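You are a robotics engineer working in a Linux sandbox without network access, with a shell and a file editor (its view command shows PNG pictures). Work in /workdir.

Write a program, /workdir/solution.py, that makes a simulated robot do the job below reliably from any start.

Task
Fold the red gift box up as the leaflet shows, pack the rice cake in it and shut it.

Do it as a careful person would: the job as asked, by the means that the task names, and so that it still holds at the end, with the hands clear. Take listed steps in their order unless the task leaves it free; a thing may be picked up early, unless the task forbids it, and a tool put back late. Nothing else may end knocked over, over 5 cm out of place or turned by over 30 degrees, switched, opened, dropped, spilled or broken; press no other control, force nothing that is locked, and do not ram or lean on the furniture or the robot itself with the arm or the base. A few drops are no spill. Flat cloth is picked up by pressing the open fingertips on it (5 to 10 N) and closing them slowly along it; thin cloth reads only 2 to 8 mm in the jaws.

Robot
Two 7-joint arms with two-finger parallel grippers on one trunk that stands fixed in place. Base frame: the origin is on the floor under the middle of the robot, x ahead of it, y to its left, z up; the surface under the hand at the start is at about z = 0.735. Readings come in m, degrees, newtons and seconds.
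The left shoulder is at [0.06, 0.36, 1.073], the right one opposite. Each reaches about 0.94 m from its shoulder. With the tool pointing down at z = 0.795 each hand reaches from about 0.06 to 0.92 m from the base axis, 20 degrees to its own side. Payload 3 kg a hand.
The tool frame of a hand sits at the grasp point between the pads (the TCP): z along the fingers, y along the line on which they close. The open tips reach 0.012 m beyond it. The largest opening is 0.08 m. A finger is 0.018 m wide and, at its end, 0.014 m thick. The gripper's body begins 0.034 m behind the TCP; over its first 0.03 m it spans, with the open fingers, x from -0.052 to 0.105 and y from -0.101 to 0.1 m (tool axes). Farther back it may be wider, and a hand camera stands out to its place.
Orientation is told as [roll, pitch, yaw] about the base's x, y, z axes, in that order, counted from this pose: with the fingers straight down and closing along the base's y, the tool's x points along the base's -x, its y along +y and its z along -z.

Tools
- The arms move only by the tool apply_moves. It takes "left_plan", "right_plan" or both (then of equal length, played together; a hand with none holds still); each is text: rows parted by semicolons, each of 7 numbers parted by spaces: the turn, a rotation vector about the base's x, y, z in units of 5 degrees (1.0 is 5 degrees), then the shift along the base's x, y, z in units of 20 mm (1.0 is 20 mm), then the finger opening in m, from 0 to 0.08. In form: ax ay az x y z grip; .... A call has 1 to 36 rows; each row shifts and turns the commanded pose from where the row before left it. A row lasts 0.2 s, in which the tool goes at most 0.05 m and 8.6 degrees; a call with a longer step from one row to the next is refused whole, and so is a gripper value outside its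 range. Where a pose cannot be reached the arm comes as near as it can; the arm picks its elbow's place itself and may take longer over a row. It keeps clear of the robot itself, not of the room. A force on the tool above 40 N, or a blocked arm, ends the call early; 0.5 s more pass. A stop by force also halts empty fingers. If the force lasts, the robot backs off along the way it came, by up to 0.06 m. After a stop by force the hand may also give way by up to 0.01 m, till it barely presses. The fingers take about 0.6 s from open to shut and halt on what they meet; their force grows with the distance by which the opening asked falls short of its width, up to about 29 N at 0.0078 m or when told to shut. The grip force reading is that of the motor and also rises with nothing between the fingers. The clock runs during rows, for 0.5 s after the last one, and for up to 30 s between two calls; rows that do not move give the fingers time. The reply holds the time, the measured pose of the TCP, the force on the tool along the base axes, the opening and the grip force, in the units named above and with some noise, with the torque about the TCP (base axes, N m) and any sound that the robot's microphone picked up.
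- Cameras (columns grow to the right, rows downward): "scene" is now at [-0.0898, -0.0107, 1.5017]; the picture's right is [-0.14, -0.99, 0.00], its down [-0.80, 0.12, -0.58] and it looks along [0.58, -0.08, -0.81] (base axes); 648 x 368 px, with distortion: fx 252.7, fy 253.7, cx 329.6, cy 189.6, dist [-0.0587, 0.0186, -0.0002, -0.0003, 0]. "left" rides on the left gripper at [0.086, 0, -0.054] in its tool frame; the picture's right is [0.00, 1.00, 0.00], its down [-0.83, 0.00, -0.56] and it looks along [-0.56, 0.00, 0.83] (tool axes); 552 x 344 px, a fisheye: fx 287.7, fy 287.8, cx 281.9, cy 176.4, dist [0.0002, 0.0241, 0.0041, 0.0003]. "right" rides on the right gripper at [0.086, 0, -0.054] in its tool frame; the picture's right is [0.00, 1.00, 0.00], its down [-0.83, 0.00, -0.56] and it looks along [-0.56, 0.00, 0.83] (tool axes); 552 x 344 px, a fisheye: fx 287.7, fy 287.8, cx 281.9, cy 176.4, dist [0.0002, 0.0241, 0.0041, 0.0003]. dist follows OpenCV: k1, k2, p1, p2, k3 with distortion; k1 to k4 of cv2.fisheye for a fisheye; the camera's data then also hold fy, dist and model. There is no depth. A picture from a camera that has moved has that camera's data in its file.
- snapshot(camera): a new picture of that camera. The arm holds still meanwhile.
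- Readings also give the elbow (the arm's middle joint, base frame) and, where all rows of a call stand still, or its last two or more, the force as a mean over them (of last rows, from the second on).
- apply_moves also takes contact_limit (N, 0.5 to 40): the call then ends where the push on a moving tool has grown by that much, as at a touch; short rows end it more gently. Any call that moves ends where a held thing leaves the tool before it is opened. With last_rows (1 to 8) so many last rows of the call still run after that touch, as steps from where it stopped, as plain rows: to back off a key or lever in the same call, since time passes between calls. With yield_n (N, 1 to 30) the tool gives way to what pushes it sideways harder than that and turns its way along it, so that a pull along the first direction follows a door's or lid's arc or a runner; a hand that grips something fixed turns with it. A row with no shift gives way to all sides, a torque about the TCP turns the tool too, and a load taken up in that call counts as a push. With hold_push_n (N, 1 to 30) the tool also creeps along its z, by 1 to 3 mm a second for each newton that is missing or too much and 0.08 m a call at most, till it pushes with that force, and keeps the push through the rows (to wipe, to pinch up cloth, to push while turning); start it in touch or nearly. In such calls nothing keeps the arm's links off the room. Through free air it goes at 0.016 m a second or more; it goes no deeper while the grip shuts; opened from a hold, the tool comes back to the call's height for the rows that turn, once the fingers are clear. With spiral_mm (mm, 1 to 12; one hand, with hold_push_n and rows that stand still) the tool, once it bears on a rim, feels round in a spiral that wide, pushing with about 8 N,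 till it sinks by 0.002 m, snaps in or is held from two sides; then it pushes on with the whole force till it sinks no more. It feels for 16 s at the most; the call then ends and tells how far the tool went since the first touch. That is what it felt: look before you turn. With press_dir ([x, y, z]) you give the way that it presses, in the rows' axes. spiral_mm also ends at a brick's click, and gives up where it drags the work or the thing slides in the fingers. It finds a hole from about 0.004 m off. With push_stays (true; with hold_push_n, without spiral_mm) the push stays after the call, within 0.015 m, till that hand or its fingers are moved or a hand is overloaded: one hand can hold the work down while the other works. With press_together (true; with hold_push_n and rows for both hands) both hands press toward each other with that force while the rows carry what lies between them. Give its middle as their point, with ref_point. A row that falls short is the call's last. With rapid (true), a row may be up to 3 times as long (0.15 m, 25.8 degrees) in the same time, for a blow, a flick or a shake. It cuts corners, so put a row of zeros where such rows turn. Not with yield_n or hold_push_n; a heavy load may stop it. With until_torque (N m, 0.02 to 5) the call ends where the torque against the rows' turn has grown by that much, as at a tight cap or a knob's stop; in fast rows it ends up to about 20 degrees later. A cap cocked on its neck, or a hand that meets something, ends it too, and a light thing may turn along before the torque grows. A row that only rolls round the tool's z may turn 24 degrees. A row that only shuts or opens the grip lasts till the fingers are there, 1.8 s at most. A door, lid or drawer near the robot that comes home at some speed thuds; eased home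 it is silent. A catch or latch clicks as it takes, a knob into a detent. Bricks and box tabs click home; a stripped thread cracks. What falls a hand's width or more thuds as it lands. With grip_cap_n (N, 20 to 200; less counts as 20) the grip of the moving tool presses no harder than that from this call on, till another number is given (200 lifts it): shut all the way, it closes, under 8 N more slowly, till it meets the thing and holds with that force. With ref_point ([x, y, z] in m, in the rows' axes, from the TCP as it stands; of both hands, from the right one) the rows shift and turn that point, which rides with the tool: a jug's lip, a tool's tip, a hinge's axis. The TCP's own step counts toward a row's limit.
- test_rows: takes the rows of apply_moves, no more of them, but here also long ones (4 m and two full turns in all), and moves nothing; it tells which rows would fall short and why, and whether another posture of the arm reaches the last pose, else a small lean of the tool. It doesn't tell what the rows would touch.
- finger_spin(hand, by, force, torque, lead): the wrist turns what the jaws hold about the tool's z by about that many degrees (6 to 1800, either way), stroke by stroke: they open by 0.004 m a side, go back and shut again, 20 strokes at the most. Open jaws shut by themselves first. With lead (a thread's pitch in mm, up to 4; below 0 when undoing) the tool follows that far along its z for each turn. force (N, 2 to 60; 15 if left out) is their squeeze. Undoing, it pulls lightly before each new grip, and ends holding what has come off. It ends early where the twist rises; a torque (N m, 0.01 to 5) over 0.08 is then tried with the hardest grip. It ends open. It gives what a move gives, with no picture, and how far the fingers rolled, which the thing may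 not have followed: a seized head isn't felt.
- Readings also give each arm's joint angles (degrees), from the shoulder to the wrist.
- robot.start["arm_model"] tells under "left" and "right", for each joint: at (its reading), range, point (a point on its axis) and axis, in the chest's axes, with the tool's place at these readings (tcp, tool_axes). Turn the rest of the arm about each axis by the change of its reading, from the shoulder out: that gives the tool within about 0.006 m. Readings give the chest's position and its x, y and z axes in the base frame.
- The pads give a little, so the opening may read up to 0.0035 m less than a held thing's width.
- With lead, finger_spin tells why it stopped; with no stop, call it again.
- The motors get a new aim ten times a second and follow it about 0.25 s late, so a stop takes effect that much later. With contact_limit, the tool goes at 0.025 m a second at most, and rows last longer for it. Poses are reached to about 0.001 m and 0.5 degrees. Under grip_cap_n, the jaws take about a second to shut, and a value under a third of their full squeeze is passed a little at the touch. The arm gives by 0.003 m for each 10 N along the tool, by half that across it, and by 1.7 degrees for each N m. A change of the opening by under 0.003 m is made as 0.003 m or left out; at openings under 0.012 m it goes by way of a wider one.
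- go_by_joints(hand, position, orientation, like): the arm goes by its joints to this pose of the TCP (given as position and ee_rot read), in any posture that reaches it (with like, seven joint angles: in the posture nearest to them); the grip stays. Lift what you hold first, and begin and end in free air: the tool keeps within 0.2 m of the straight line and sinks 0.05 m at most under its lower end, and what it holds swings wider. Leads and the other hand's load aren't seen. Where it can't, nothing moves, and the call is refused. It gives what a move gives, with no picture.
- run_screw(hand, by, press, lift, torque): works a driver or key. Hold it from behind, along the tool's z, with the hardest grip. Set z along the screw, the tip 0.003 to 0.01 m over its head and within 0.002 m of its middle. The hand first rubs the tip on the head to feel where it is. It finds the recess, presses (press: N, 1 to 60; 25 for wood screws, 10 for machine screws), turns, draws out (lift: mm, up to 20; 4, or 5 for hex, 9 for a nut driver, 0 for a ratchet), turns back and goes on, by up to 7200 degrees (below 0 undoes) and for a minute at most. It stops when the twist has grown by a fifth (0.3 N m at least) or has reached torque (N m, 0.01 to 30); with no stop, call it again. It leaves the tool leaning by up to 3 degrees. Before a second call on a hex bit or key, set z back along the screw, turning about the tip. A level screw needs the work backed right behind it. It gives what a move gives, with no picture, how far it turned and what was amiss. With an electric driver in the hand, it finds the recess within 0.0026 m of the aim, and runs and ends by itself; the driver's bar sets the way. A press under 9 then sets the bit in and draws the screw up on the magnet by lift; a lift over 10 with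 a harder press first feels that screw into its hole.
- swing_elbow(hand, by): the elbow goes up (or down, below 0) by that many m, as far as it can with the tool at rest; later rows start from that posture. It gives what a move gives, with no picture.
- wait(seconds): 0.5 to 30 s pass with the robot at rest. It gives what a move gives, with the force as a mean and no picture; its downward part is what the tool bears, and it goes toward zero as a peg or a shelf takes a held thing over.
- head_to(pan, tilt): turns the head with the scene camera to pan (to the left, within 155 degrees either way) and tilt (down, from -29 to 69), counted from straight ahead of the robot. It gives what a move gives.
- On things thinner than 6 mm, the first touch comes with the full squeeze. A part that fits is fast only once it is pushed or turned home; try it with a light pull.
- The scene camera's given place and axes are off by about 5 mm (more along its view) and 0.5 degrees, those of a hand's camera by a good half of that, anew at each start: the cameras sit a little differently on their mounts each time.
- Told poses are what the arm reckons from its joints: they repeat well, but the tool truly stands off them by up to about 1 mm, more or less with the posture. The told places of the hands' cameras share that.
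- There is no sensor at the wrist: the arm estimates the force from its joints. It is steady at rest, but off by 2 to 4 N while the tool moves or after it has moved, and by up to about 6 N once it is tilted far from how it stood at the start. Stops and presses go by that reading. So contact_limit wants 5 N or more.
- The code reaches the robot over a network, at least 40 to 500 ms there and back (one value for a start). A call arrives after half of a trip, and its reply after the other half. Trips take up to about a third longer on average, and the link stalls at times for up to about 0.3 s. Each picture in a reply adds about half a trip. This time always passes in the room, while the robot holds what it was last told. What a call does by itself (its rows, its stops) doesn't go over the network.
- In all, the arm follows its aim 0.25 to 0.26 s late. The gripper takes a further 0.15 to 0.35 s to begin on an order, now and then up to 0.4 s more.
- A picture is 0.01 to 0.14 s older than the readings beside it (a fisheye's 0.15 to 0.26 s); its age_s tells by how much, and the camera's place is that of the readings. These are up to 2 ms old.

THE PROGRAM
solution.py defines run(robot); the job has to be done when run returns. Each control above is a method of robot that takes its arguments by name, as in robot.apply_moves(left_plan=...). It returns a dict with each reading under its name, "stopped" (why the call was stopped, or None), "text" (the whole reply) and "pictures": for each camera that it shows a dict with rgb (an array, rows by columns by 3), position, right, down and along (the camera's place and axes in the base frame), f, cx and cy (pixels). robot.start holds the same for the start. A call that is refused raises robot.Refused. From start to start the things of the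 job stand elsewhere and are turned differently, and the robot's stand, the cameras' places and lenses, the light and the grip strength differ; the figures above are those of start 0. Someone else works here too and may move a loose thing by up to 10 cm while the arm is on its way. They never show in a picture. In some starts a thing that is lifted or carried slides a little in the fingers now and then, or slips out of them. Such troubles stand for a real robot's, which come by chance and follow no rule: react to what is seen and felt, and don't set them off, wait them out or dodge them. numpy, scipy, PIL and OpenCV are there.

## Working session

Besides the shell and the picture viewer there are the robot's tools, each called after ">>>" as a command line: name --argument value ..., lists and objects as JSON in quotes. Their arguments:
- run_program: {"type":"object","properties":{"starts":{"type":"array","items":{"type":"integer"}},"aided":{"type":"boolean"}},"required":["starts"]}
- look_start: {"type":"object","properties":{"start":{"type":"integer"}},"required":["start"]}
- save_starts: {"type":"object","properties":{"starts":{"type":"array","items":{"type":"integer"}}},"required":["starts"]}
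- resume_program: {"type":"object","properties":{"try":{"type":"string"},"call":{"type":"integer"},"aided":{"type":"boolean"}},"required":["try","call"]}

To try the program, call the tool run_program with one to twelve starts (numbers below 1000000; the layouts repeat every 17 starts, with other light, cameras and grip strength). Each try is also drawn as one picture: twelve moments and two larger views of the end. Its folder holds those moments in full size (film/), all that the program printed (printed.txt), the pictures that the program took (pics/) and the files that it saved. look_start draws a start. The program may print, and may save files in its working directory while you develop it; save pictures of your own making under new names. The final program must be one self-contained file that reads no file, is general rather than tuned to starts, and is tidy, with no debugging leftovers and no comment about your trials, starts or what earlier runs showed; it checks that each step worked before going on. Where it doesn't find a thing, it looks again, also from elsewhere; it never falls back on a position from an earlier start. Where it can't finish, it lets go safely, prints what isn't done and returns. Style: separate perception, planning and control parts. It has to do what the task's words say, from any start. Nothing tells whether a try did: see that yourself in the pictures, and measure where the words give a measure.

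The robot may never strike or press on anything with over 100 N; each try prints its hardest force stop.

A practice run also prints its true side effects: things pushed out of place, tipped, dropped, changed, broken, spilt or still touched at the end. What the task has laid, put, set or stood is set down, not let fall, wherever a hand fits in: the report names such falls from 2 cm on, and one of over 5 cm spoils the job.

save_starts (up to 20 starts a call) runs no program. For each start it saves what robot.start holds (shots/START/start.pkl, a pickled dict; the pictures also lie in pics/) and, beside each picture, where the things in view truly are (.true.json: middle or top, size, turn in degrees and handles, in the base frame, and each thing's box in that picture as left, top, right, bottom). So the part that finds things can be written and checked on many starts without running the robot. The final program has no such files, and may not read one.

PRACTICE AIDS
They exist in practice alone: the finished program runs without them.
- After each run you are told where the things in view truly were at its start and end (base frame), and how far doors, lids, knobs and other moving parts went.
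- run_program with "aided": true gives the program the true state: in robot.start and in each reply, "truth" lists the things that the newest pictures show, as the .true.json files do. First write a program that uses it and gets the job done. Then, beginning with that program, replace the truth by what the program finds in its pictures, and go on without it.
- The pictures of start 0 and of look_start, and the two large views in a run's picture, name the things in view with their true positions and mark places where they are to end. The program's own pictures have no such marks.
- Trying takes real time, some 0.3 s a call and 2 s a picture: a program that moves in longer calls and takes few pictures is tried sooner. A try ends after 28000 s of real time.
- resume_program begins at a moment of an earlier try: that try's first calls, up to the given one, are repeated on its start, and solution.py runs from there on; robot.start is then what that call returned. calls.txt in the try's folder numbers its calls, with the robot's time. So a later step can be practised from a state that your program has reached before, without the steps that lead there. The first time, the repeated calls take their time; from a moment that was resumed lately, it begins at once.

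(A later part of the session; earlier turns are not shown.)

View /workdir/dev/a.png

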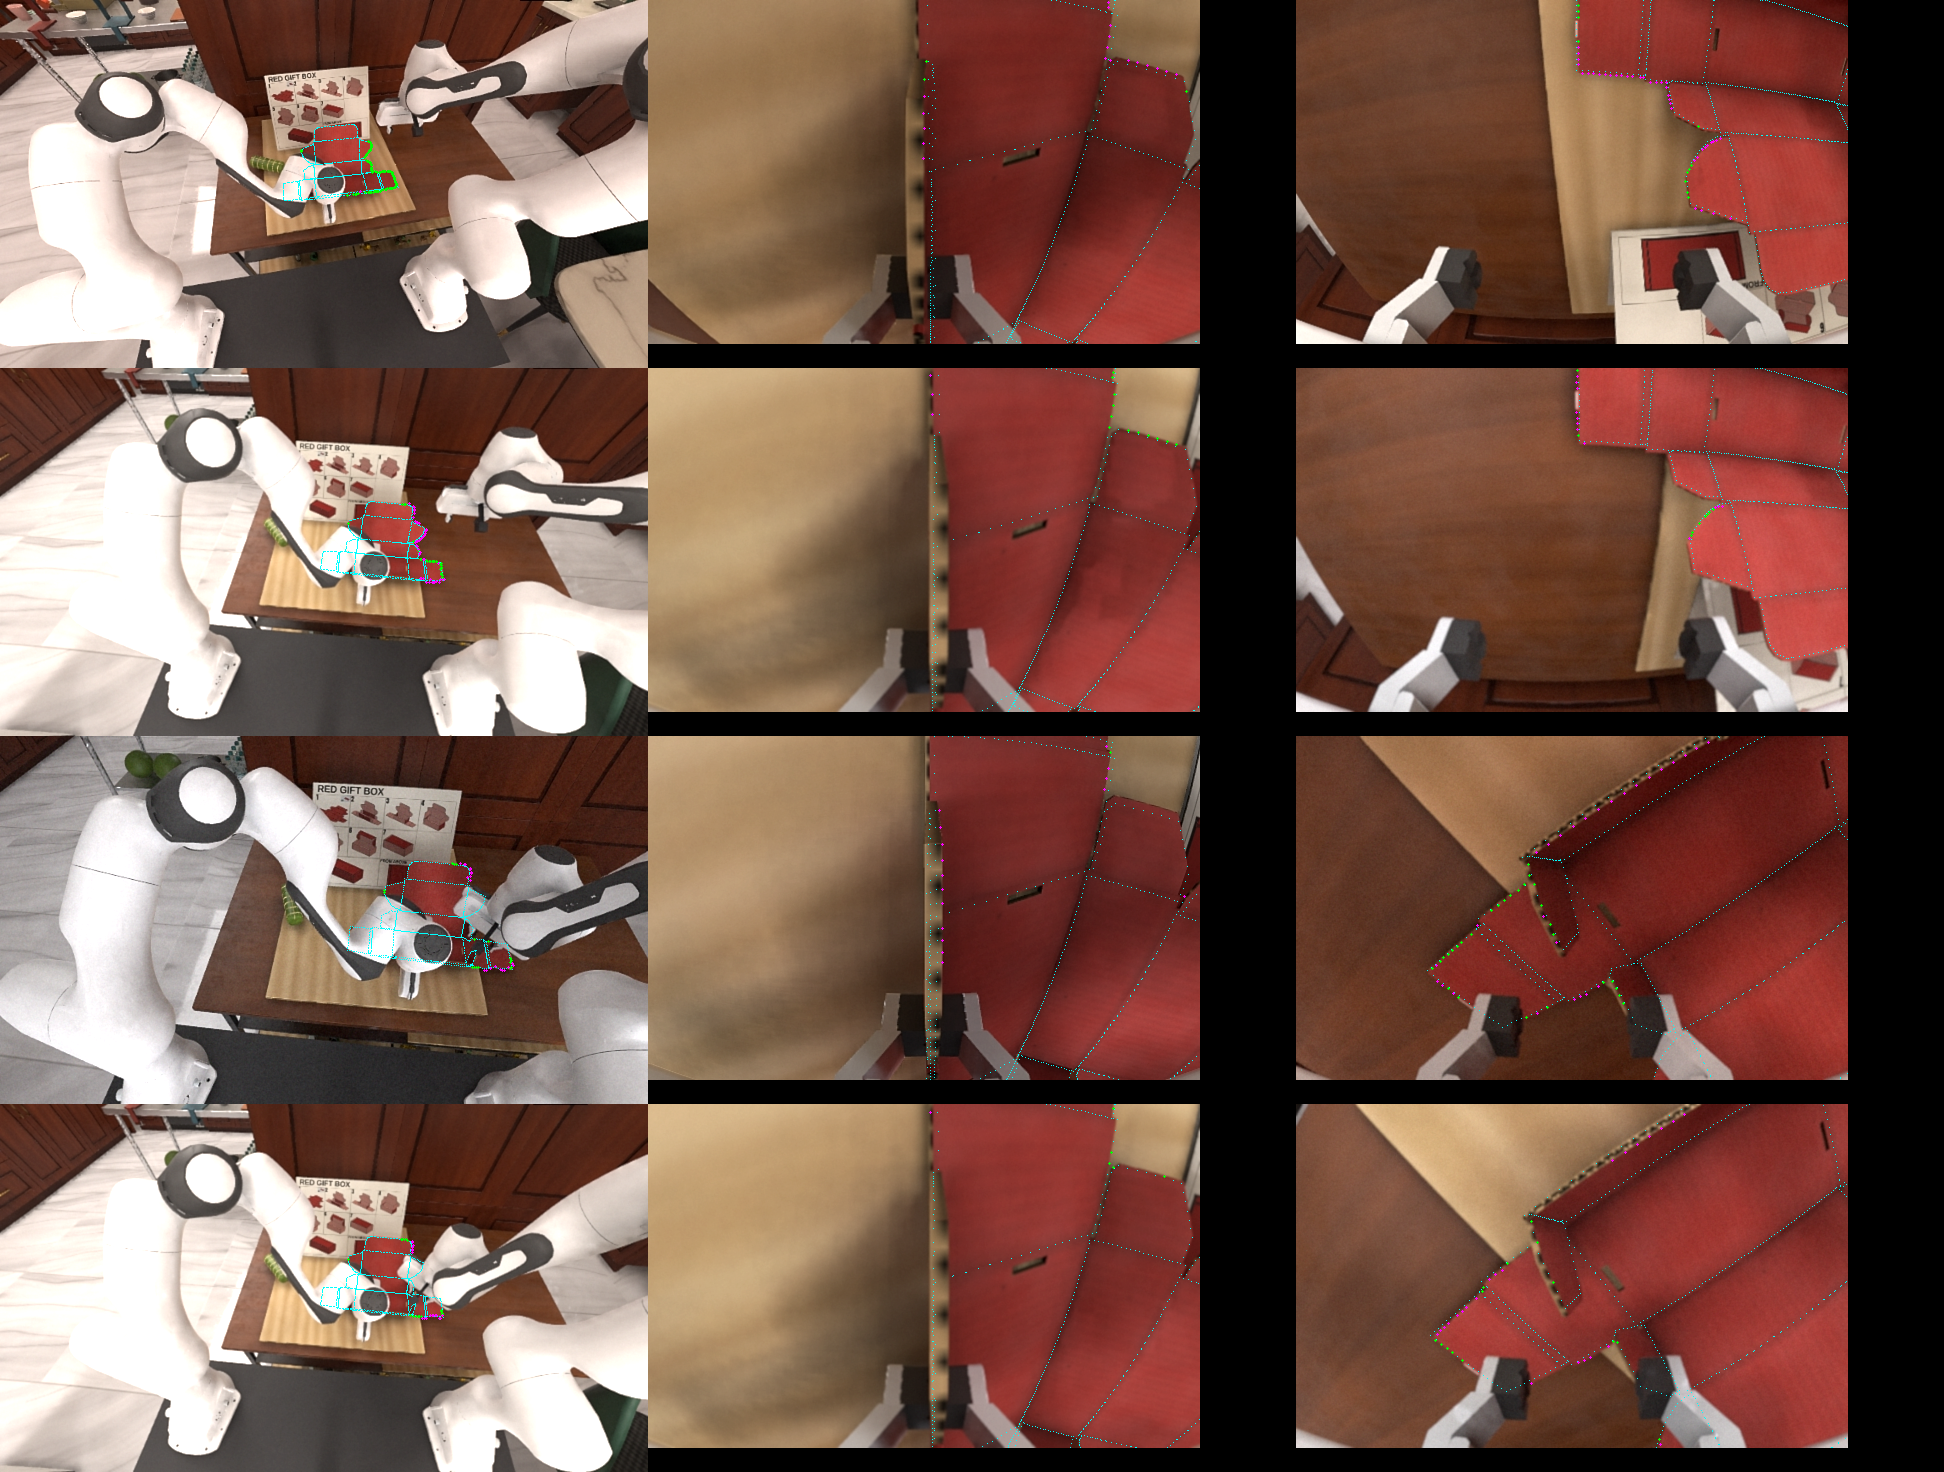

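```bash
cd /workdir; wc -l src/*.py; cat src/b_perception.py
```

```text
  356 src/a_control.py
  426 src/b_perception.py
  514 src/c_plan.py
  475 src/d_job.py
 1771 total


# ---------------------------------------------------------------------------------------------
# Perception
# ---------------------------------------------------------------------------------------------

TABLE_TOP, BOARD = 735.0, 9.0  # the table's height, the board's thickness
CARD = 2.8
EDGE_WORTH = 30
HALF_WIDTH, HALF_LENGTH, WALL, LID = 46.5, 98.3, 59.0, 89.8
CAKE_SIZE = np.array([142.0, 43.0, 41.0])
CAKE_GRIP_HEIGHT = 6  # the jaws take the cake this far above its middle

Panel = namedtuple("Panel", "parent pivot axis outline")
Box = namedtuple("Box", "frame angles")
Cake = namedtuple("Cake", "centre yaw pitch")


def blank_panels():
    """The flat blank, parents first. Each outline's last and first corners bound its crease; a positive angle folds it up."""
    def across(half):
        return half + [(u, -v) for u, v in half[::-1]]
    panels = {
        "floor": Panel(None, None, None, across([(-HALF_WIDTH, HALF_LENGTH), (HALF_WIDTH, HALF_LENGTH)])),
        "front wall": Panel("floor", (-HALF_WIDTH, 0), (0, 1), across([(-HALF_WIDTH, 95), (-105, 95), (-105, 10), (-95.5, 5)])),
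        "back wall": Panel("floor", (HALF_WIDTH, 0), (0, -1), across([(HALF_WIDTH, 95), (105.3, 95)])),
        "lid": Panel("back wall", (105.3, 0), (0, -1), across([(105.3, 87), (195.1, 87)])),
        "tuck flap": Panel("lid", (195.1, 0), (0, -1), across([(195.1, 82), (225, 82), (234, 80), (241, 75), (245.3, 67), (246.4, 59)])),
    }
    ear = [(49.5, 95), (49.5, 132), (52.5, 136), (86.5, 136), (102.2, 111), (102.2, 95)]
    for hand, side in zip(HANDS, (1, -1)):
        for name, parent, outline in (
                ("front ear", "front wall", [(-u, v) for u, v in ear]),
                ("back ear", "back wall", ear),
                ("lid wing", "lid", [(108, 87), (110, 99), (116, 110), (125, 120), (135.5, 129), (148, 135.5), (170, 135.5), (187.3, 87)]),
                ("outer wall", "floor", [(46.4, HALF_LENGTH), (47.6, 157.4), (-47.6, 157.4), (-46.4, HALF_LENGTH)]),
                ("wall top", f"{hand} outer wall", [(43.2, 157.4), (43.2, 164.2), (-43.2, 164.2), (-43.2, 157.4)]),
                ("inner wall", f"{hand} wall top", [(43, 164.2), (40.5, 221.5), (-40.5, 221.5), (-43, 164.2)])):
            panels[f"{hand} {name}"] = Panel(parent, (0, side * outline[0][1]), (side, 0), [(u, side * v) for u, v in outline])
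    return panels


PANELS = blank_panels()
CREASES = list(PANELS)[1:]
FLAT = dict.fromkeys(CREASES, 0.0)


class Rim:
    """Points along the outlines of all panels of the flat blank."""

    def __init__(self):
        rows = []
        for owner, panel in enumerate(PANELS.values()):
            corners = np.array(panel.outline, float)
            for a, b in zip(corners, np.roll(corners, -1, 0)):
                along = (b - a) / np.linalg.norm(b - a)
                outward = np.array([along[1], -along[0]]) * np.sign(cv2.contourArea(corners.astype(np.float32), True))
                for index, point in enumerate(np.linspace(a, b, int(np.linalg.norm(b - a) / 6) + 2, endpoint=False)):
                    beyond = tuple(point + 0.5 * outward)
                    joined = [max(owner, number) for number, other in enumerate(PANELS.values())
                              if cv2.pointPolygonTest(np.float32(other.outline), beyond, False) >= 0]
                    rows.append((*point, 0, *along, 0, *outward, 0, owner, max(joined, default=0), index > 0))
        rows = np.array(rows)
        self.points, self.along, self.outward = rows[:, 0:3], rows[:, 3:6], rows[:, 6:9]
        self.owner, self.joint, self.straight = rows[:, 9].astype(int), rows[:, 10].astype(int), rows[:, 11] > 0
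        self.cut = self.joint == 0
        self.splits = np.flatnonzero(np.diff(self.owner)) + 1
        lines = {"floor": set()}
        for name in CREASES:
            lines[name] = lines[PANELS[name].parent] | {name}
        self.moved_by = np.array([[crease in line for crease in CREASES] for line in lines.values()])[self.owner]


RIM = Rim()


class Shape:
    """The panels of a box where they stand in the base frame."""

    def __init__(self, box):
        placed = {"floor": (box.frame.axes, box.frame.to_base((0, 0, CARD / 2)))}
        self.creases = []
        for name in CREASES:
            panel = PANELS[name]
            (axes, origin), pivot, axis = placed[panel.parent], np.array([*panel.pivot, 0.0]), np.array([*panel.axis, 0.0])
            folded = axes @ cv2.Rodrigues(axis * np.radians(box.angles[name]))[0]
            placed[name] = folded, origin + axes @ pivot - folded @ pivot
            self.creases.append((origin + axes @ pivot, axes @ axis))
        self.axes, self.origins = (np.array(part) for part in zip(*placed.values()))
        self.normals = self.axes[RIM.owner, :, 2]
        self.middle = self.turned(RIM.points) + self.origins[RIM.owner]
        mitres = np.tan(np.radians([0, *(min(box.angles[name], 100) for name in CREASES)]) / 2)[RIM.joint, None]
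        self.inward = (self.normals - mitres * self.turned(RIM.outward)) * CARD / 2

    def turned(self, vectors):
        return np.einsum("nij,nj->ni", self.axes[RIM.owner], vectors)

    def faces(self, place):
        """The rim points on those sides of the card that face a camera."""
        return self.middle + self.inward * np.sign(((place - self.middle) * self.normals).sum(1, keepdims=True))

    def hidden(self, place, points, owners):
        """Which points lie behind another panel."""
        hidden = np.zeros(len(points), bool)
        for index, (panel, axes, origin) in enumerate(zip(PANELS.values(), self.axes, self.origins)):
            eye, ends = (place - origin) @ axes, (points - origin) @ axes
            behind = np.flatnonzero((ends[:, 2] * np.sign(eye[2]) < 0) & (owners != index))
            spots = eye[:2] + (ends[behind, :2] - eye[:2]) * (eye[2] / (eye[2] - ends[behind, 2:]))
            corners = cv2.convexHull(np.float32(panel.outline))[:, 0]
            sides, offsets = np.roll(corners, -1, 0) - corners, spots[:, None] - corners
            hidden[behind] |= (sides[:, 0] * offsets[..., 1] > sides[:, 1] * offsets[..., 0]).all(1)
        return hidden


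class View:
    """A picture, sorted into colours, with its camera. The mount is that camera's error: a shift and a turn in its own axes."""

    def __init__(self, picture, mount):
        self.picture, self.mount = picture, mount
        self.told = np.array([picture[axis] for axis in ("right", "down", "along")])
        r, g, b = cv2.split(cv2.GaussianBlur(np.float32(picture["rgb"]), (0, 0), 0.6))
        self.tone = g - 0.47 * r
        self.red = (self.tone < 0) & (r > 14)
        self.green = (g > 0.92 * r) & (b < 0.74 * g) & (g > 14)
        self.wood = (self.tone > 0) & (b < 0.8 * g) & (r > 14) & ~self.green
        self.pale = self.wood & (g > 0.68 * r)
        self.leaf = cv2.morphologyEx(np.uint8(self.green), cv2.MORPH_CLOSE, cv2.getStructuringElement(cv2.MORPH_ELLIPSE, (9, 9))).view(bool)

    @property
    def place(self):
        return np.array(self.picture["position"]) * 1000 + self.mount[:3] @ self.told

    def project(self, points):
        picture, k = self.picture, self.picture["dist"]
        x, y, z = np.moveaxis((points - self.place) @ self.told.T @ cv2.Rodrigues(self.mount[3:])[0], -1, 0)
        if picture.get("model") == "fisheye":
            radius = np.hypot(x, y) + 1e-9
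            angle = np.arctan2(radius, z)
            scale = angle * np.polyval([*k[3::-1], 1], angle ** 2) / radius
            x, y = x * scale, y * scale
        else:
            x, y = x / np.maximum(z, 1), y / np.maximum(z, 1)
            square = x * x + y * y
            scale = np.polyval([k[4], k[1], k[0], 1], square) + 2 * k[2] * y + 2 * k[3] * x
            x, y = x * scale + k[3] * square, y * scale + k[2] * square
        return np.clip(np.stack([picture["f"] * x + picture["cx"], picture["fy"] * y + picture["cy"]], -1), -3000, 3000).astype(np.float32)

    def read(self, layer, points):
        """A layer of the picture at a grid of points; zero outside it."""
        return cv2.remap(np.float32(layer), self.project(points), None, cv2.INTER_LINEAR)

    @property
    def pixel_area(self):
        """Of a pixel a little over the board, in square mm."""
        return (max(self.place[2] - TABLE_TOP - 30, 120) / self.picture["f"]) ** 2

    def mask(self, polygons):
        mask = np.zeros(self.red.shape, np.uint8)
        for polygon in polygons:
            cv2.fillPoly(mask, [np.int32(polygon * 16)], 1, shift=4)
        return mask

    def within(self, layer, points):
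        """The sum of a layer over the convex outline of the points, in square mm."""
        outline = cv2.convexHull(self.project(points))[:, 0]
        low, high = np.int32(outline.min(0)).clip(0), np.int32(outline.max(0) + 2).clip(0)
        patch = layer[low[1]:high[1], low[0]:high[0]]
        if not patch.size:
            return 0.0
        mask = cv2.fillConvexPoly(np.zeros(np.multiply(patch.shape, 4), np.uint8), np.int32((outline - low + 0.375) * 64), 255, shift=4)
        share = cv2.resize(mask, patch.shape[::-1], interpolation=cv2.INTER_AREA) / 255
        return (share * patch).sum() * (np.linalg.norm(points.mean(0) - self.place) / self.picture["f"]) ** 2

    def covered(self, shape):
        return self.mask(np.split(self.project(shape.faces(self.place)), RIM.splits))

    def edges(self, shape, reach):
        """Looks across the card's edges in sight for where red gives way to wood, or to the tan of a cut edge.

        Gives the rim points that were found, their places, the directions across, how far out the edges lie and how surely.
        """
        faces, outward = shape.faces(self.place), shape.turned(RIM.outward)
        distance = np.linalg.norm(faces - self.place, axis=1)
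        rays, pixel = (faces - self.place) / distance[:, None], distance / self.picture["f"]
        across = np.cross(shape.turned(RIM.along), rays)
        slant = np.linalg.norm(across, axis=1)
        across *= (np.sign((across * outward).sum(1)) / (slant + 1e-9))[:, None]
        beyond = faces + across * np.maximum(2.0, 2 * pixel)[:, None]
        bare = self.read(self.covered(shape), beyond[None])[0] < 0.1
        cut_shows = RIM.cut & ((outward * rays).sum(1) * CARD < -1.2 * pixel)
        chosen = np.flatnonzero(RIM.straight & (bare | cut_shows) & (distance > 35) & (slant > 0.3) & (np.abs((shape.normals * rays).sum(1)) > 0.12))
        chosen = chosen[~shape.hidden(self.place, faces[chosen], RIM.owner[chosen])]
        step = np.maximum(0.8 * pixel[chosen], reach / 12)
        offsets = step[:, None] * np.arange(-14, 15)
        lines = faces[chosen, None] + offsets[..., None] * across[chosen, None]
        tone, red, wood = (self.read(layer, lines) if len(chosen) else offsets for layer in (self.tone, self.red, self.wood))
        rise = tone[:, 2:] - tone[:, :-2]
        peaks = (rise[:, 1:-1] >= rise[:, :-2]) & (rise[:, 1:-1] > rise[:, 2:]) & (red[:, :-4] > 0.6) & (wood[:, 4:] > 0.6)
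        nearness = 1 - (offsets[:, 2:-2] / np.maximum(reach, 2.5 * step)[:, None]) ** 2
        merit = np.where(peaks, np.sqrt(np.maximum(rise[:, 1:-1], 0)) * nearness, 0)
        found = np.flatnonzero(merit.max(1) > 0)
        best = merit[found].argmax(1)
        before, peak, after = (rise[found, best + index] for index in range(3))
        offset = offsets[found, best + 2] + step[found] * (after - before) / (4 * peak - 2 * after - 2 * before)
        chosen = chosen[found]
        return chosen, faces[chosen], across[chosen], offset, np.hypot(0.7, 0.5 * pixel[chosen])


def climb(score, start, strides, rounds):
    """Pattern search: each number is moved by its stride for as long as the score rises, then the strides are halved."""
    best = np.array(start, float)
    top = score(best)
    for scale in 0.5 ** np.arange(rounds):
        rising = True
        while rising:
            rising = False
            for move in np.vstack([np.diag(strides), -np.diag(strides)]) * scale:
                while (value := score(best + move)) > top:
                    best, top, rising = best + move, value, True
    return best


def overlap(box, views):
    """How much of what the box would cover in the pictures is red, and how much is wood, in square mm."""
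    shape, areas = Shape(box), np.zeros(2)
    for view in views:
        covered = view.covered(shape).view(bool)
        areas += np.array([np.count_nonzero(covered & view.red), np.count_nonzero(covered & view.wood)]) * view.pixel_area
    return areas


def silhouette(box, views):
    red, wood = overlap(box, views)
    return red - wood


def likeness(box, views):
    """How well the silhouettes and the edges suit the pictures; an edge point that is met counts as a patch of silhouette."""
    shape = Shape(box)
    return silhouette(box, views) + EDGE_WORTH * sum(np.exp(-(view.edges(shape, 4)[3] / 2.5) ** 2).sum() for view in views)


def unexpected(box, guess):
    """What speaks against a box that differs from the one expected, in square mm of silhouette."""
    return (sum(cv2.contourArea(np.float32(PANELS[crease].outline)) * abs(box.angles[crease] - guess.angles[crease]) for crease in CREASES) / 200
            + 20 * np.linalg.norm(box.frame.origin - guess.frame.origin))


def search_creases(box, guess, creases, score):
    for crease in creases:
        options = [box._replace(angles={**box.angles, crease: angle}) for angle in guess.angles[crease] + np.arange(-96, 97, 6) if -70 <= angle <= 135]
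        box = max(options, key=lambda option: score(option) - unexpected(option, guess))
    return box


def search_place(box, views, span):
    """The place within a span of the expected one that suits the silhouettes best."""
    def score(move):
        return silhouette(box._replace(frame=box.frame.moved(move[0], move[1], yaw=move[2])), views)
    grid = np.arange(-span, span + 1, 30)
    u, v, yaw = climb(score, max(((u, v, 0) for u in grid for v in grid), key=score), (12, 12, 8), 3)
    return box._replace(frame=box.frame.moved(u, v, yaw=yaw))


def fit_box(box, views, loose=(), mounts=(), reaches=(12, 7, 4, 2.5)):
    """Moves the box, its creases and the given camera mounts so that its edges lie where the pictures show them.

    Loose creases are trusted less than the others. Also gives how many edge points agree in the end.
    """
    doubt = np.array([8, 8, 3] + [15 if crease in loose else 2 for crease in CREASES] + [3, 3, 3, 0.006, 0.006, 0.006] * len(mounts))
    change = np.concatenate([np.zeros(3 + len(CREASES)), *mounts])
    fitted = box
    for reach in reaches:
        shape, rates, errors = Shape(fitted), [], []
        pivots, axes = np.array(shape.creases).transpose(1, 0, 2)
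        for view in views:
            chosen, points, across, offset, noise = view.edges(shape, reach)
            spin = np.cross(points - fitted.frame.origin, across)[:, 2:]
            folds = (np.cross(points[:, None] - pivots, across[:, None]) * axes).sum(2) * RIM.moved_by[chosen]
            camera = -np.hstack([across @ view.told.T, np.cross(points - view.place, across) @ view.told.T])
            columns = [across @ box.frame.axes[:, :2], np.radians(spin), np.radians(folds)] + [camera * (view.mount is mount) for mount in mounts]
            rates.append(np.hstack(columns) / noise[:, None])
            errors.append(offset / noise)
        rates, errors, step = np.vstack(rates), np.concatenate(errors), np.zeros(len(change))
        for _ in range(4):
            weighted = rates.T / (1 + ((errors - rates @ step) / (0.4 * reach)) ** 2) ** 2 / 3
            step = np.linalg.solve(weighted @ rates + np.diag(doubt ** -2.0), weighted @ errors - change / doubt ** 2)
        change += step
        fitted = Box(box.frame.moved(*change[:2], yaw=change[2]), {crease: box.angles[crease] + fold for crease, fold in zip(CREASES, change[3:])})
        for mount, error in zip(mounts, change[3 + len(CREASES):].reshape(-1, 6)):
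            mount[:] = error
    return fitted, np.count_nonzero(np.abs(errors - rates @ step) < 1.5)


def locate_box(guess, views, changed):
    """The box at or near its expected place, with the changed creases measured anew; None if the pictures do not bear it out."""
    loose = [crease for crease in CREASES if crease in changed or 8 < abs(guess.angles[crease]) < 80]
    rough = search_creases(guess, guess, changed, lambda box: silhouette(box, views))
    fits = [fit_box(box, views, loose) for box in (guess, rough)]
    for span in (0, 120):
        moved = search_creases(search_place(rough, views, span), guess, changed, lambda box: silhouette(box, views))
        fits.append(fit_box(moved, views, loose))
        box = max(fits, key=lambda fit: likeness(fit[0], views) - unexpected(fit[0], guess))[0]
        box, agreeing = fit_box(search_creases(box, guess, changed, lambda box: likeness(box, views)), views, loose, reaches=(5, 3.5, 2.5))
        red, wood = overlap(box, views)
        if agreeing >= 30 and wood < 0.3 * red:
            return box
    return None


def plan_view(views, layer, frame, us, vs, z):
    """The share of the pictures that show a colour at each point of a level grid."""
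    grid = frame.to_base(np.stack(np.meshgrid(us, vs, [z], indexing="ij"), -1)[:, :, 0])
    return (sum(view.read(getattr(view, layer), grid) for view in views)
            / (sum(view.read(view.red | view.wood | view.green, grid) for view in views) + 0.01))


GROUND = Frame((0, 0, TABLE_TOP + BOARD), 0)
GROUND_GRID = np.arange(100, 1100, 5.0), np.arange(-700, 700, 5.0)


def find_blank(views):
    """Matches the flat blank's outline, turned every way, with the red on the table."""
    red = plan_view(views, "red", GROUND, *GROUND_GRID, CARD)
    matches = []
    for yaw in range(-90, 91, 5):
        pattern = np.zeros((111, 111), np.float32)
        for panel in PANELS.values():
            cv2.fillPoly(pattern, [np.int32((np.array(panel.outline) @ turn("z", yaw)[:2, :2].T / 5 + 55)[:, ::-1].round())], 1)
        _, match, _, (column, row) = cv2.minMaxLoc(cv2.matchTemplate(red, 2 * pattern - cv2.dilate(pattern, np.ones((9, 9))), cv2.TM_CCORR))
        matches.append((match / pattern.sum(), GROUND_GRID[0][row + 55], GROUND_GRID[1][column + 55], yaw))
    match, x, y, yaw = max(matches)
    return Box(GROUND.moved(x, y, yaw=yaw), FLAT) if match > 0.5 else None


BOARD_HALF = np.array([310.0, 275.0])


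def find_board(views, blank):
    """The middle of the pale board on which the blank lies."""
    us, vs = np.arange(-400, 700, 4.0), np.arange(-500, 500, 4.0)
    paleness = 2 * plan_view(views, "pale", blank, us, vs, 0) - plan_view(views, "wood", blank, us, vs, 0)
    grid = np.stack(np.meshgrid(*(np.arange(2 - half, half, 4) for half in BOARD_HALF)))

    def score(place):
        u, v = np.tensordot(turn("z", place[2])[:2, :2], grid, 1) + place[:2, None, None]
        return cv2.remap(paleness, np.float32(v - vs[0]) / 4, np.float32(u - us[0]) / 4, cv2.INTER_LINEAR).sum()
    u, v, yaw = climb(score, (BOARD_HALF[0] - 125, 0, 0), (16, 16, 4), 4)
    return blank.moved(u, v, yaw=yaw)


CAKE_HULL = np.array([(along, girth * np.cos(angle), girth * np.sin(angle)) for along, girth in ((-1, 0.7), (-0.9, 1), (0.9, 1), (1, 0.7))
                      for angle in np.arange(16) * np.pi / 8]) * CAKE_SIZE / 2


def cake_hull(cake, margin=0):
    return CAKE_HULL * (1 + 2 * margin / CAKE_SIZE) @ (turn("z", cake.yaw) @ turn("y", cake.pitch)).T + cake.centre


def resting_height(board, place, yaw):
    """A cake whose middle is off the board lies on the table, or leans on the board's edge."""
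    line = board.from_base(Frame((*place, 0), yaw).to_base([(along, 0, 0) for along in range(-60, 61, 10)]))
    off_board = (np.abs(line[:, :2]) > BOARD_HALF).any(1).mean()
    return TABLE_TOP + CAKE_SIZE[2] / 2 + (BOARD / max(1, 2 * off_board) if off_board < 1 else 0)


def fit_cake(cake, views):
    """The pose nearby whose silhouettes hold the most green and the least else.

    Also gives by how many square mm the green prevails within them, less the green that is left around them.
    """
    layers = [2 * np.float32(view.leaf) - (view.leaf | view.wood | view.red) for view in views]

    def score(pose):
        hull = cake_hull(Cake(pose[:3], *pose[3:]))
        return sum(view.within(layer, hull) for view, layer in zip(views, layers)) - 30 * (pose[2] - cake.centre[2]) ** 2 - 3 * pose[4] ** 2
    pose = climb(score, [*cake.centre, cake.yaw, cake.pitch], (4, 4, 4, 4, 4), 4)
    fitted = Cake(pose[:3], *pose[3:])
    return fitted, score(pose) - sum(view.within(view.leaf, cake_hull(fitted, 20)) - view.within(view.leaf, cake_hull(fitted, 4)) for view in views)


def find_cake(views, board, near, radius):
    """Tries the cake on every patch of green that lies within a radius of a place."""
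    frame, offsets = Frame((*near[:2], TABLE_TOP + (BOARD + CAKE_SIZE[2]) / 2), 0), np.arange(-radius - 70, radius + 70, 5.0)
    green = cv2.morphologyEx(np.uint8(plan_view(views, "green", frame, offsets, offsets, 0) > 0.55), cv2.MORPH_CLOSE, np.ones((3, 3)))
    patches, count = ndimage.label(green)
    fits = [(None, 2500)]
    for cells in (offsets[np.argwhere(patches == label + 1)] for label in range(count)):
        if 60 < len(cells) < 700 and np.linalg.norm(cells.mean(0)) < radius:
            place, along = near[:2] + cells.mean(0), np.linalg.eigh(np.cov(cells.T))[1][:, 1]
            yaw = np.degrees(np.arctan2(along[1], along[0]))
            fits.append(fit_cake(Cake(np.append(place, resting_height(board, place, yaw)), yaw, 0), views))
    return max(fits, key=lambda fit: fit[1])[0]


def find_held_cake(views, jaws):
    """The cake may have slid along the jaws."""
    return fit_cake(Cake(jaws.point + CAKE_GRIP_HEIGHT * jaws.axes[:, 2], np.degrees(np.arctan2(*jaws.axes[1::-1, 0])), 0), views)[0]


def cake_is_inside(box, views):
    """Whether green shows in the box's mouth, and none on the rim or beside the box."""
    def green(half_u, half_v, z):
        corners = box.frame.to_base([(u, v, height) for u in (-half_u, half_u) for v in (-half_v, half_v) for height in (z, WALL)])
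        return sum(view.within(view.leaf, corners) for view in views)
    inside = green(HALF_WIDTH + 6, HALF_LENGTH + 6, WALL)
    return inside > 1200 and green(HALF_WIDTH + 40, HALF_LENGTH + 40, WALL) < 1.15 * inside


class Eyes:
    """Takes pictures with all three cameras and keeps the errors of their mounts."""

    def __init__(self, arms):
        self.arms, self.mounts = arms, {camera: np.zeros(6) for camera in ("scene", *HANDS)}

    def views(self):
        return [View(self.arms.call("snapshot", camera=camera)["pictures"][camera], mount) for camera, mount in self.mounts.items()]

    def calibrate(self, blank, views):
        """Fits the flat blank and the mounts together; None if the pictures do not agree on one place."""
        blank, agreeing = fit_box(blank, views, mounts=list(self.mounts.values()), reaches=(12, 8, 5, 3, 2.5, 2.5))
        if agreeing >= 600 and all(wood <= 0.15 * red for red, wood in (overlap(blank, [view]) for view in views)):
            return blank._replace(angles=FLAT)
        for mount in self.mounts.values():
            mount[:] = 0
        return None
```

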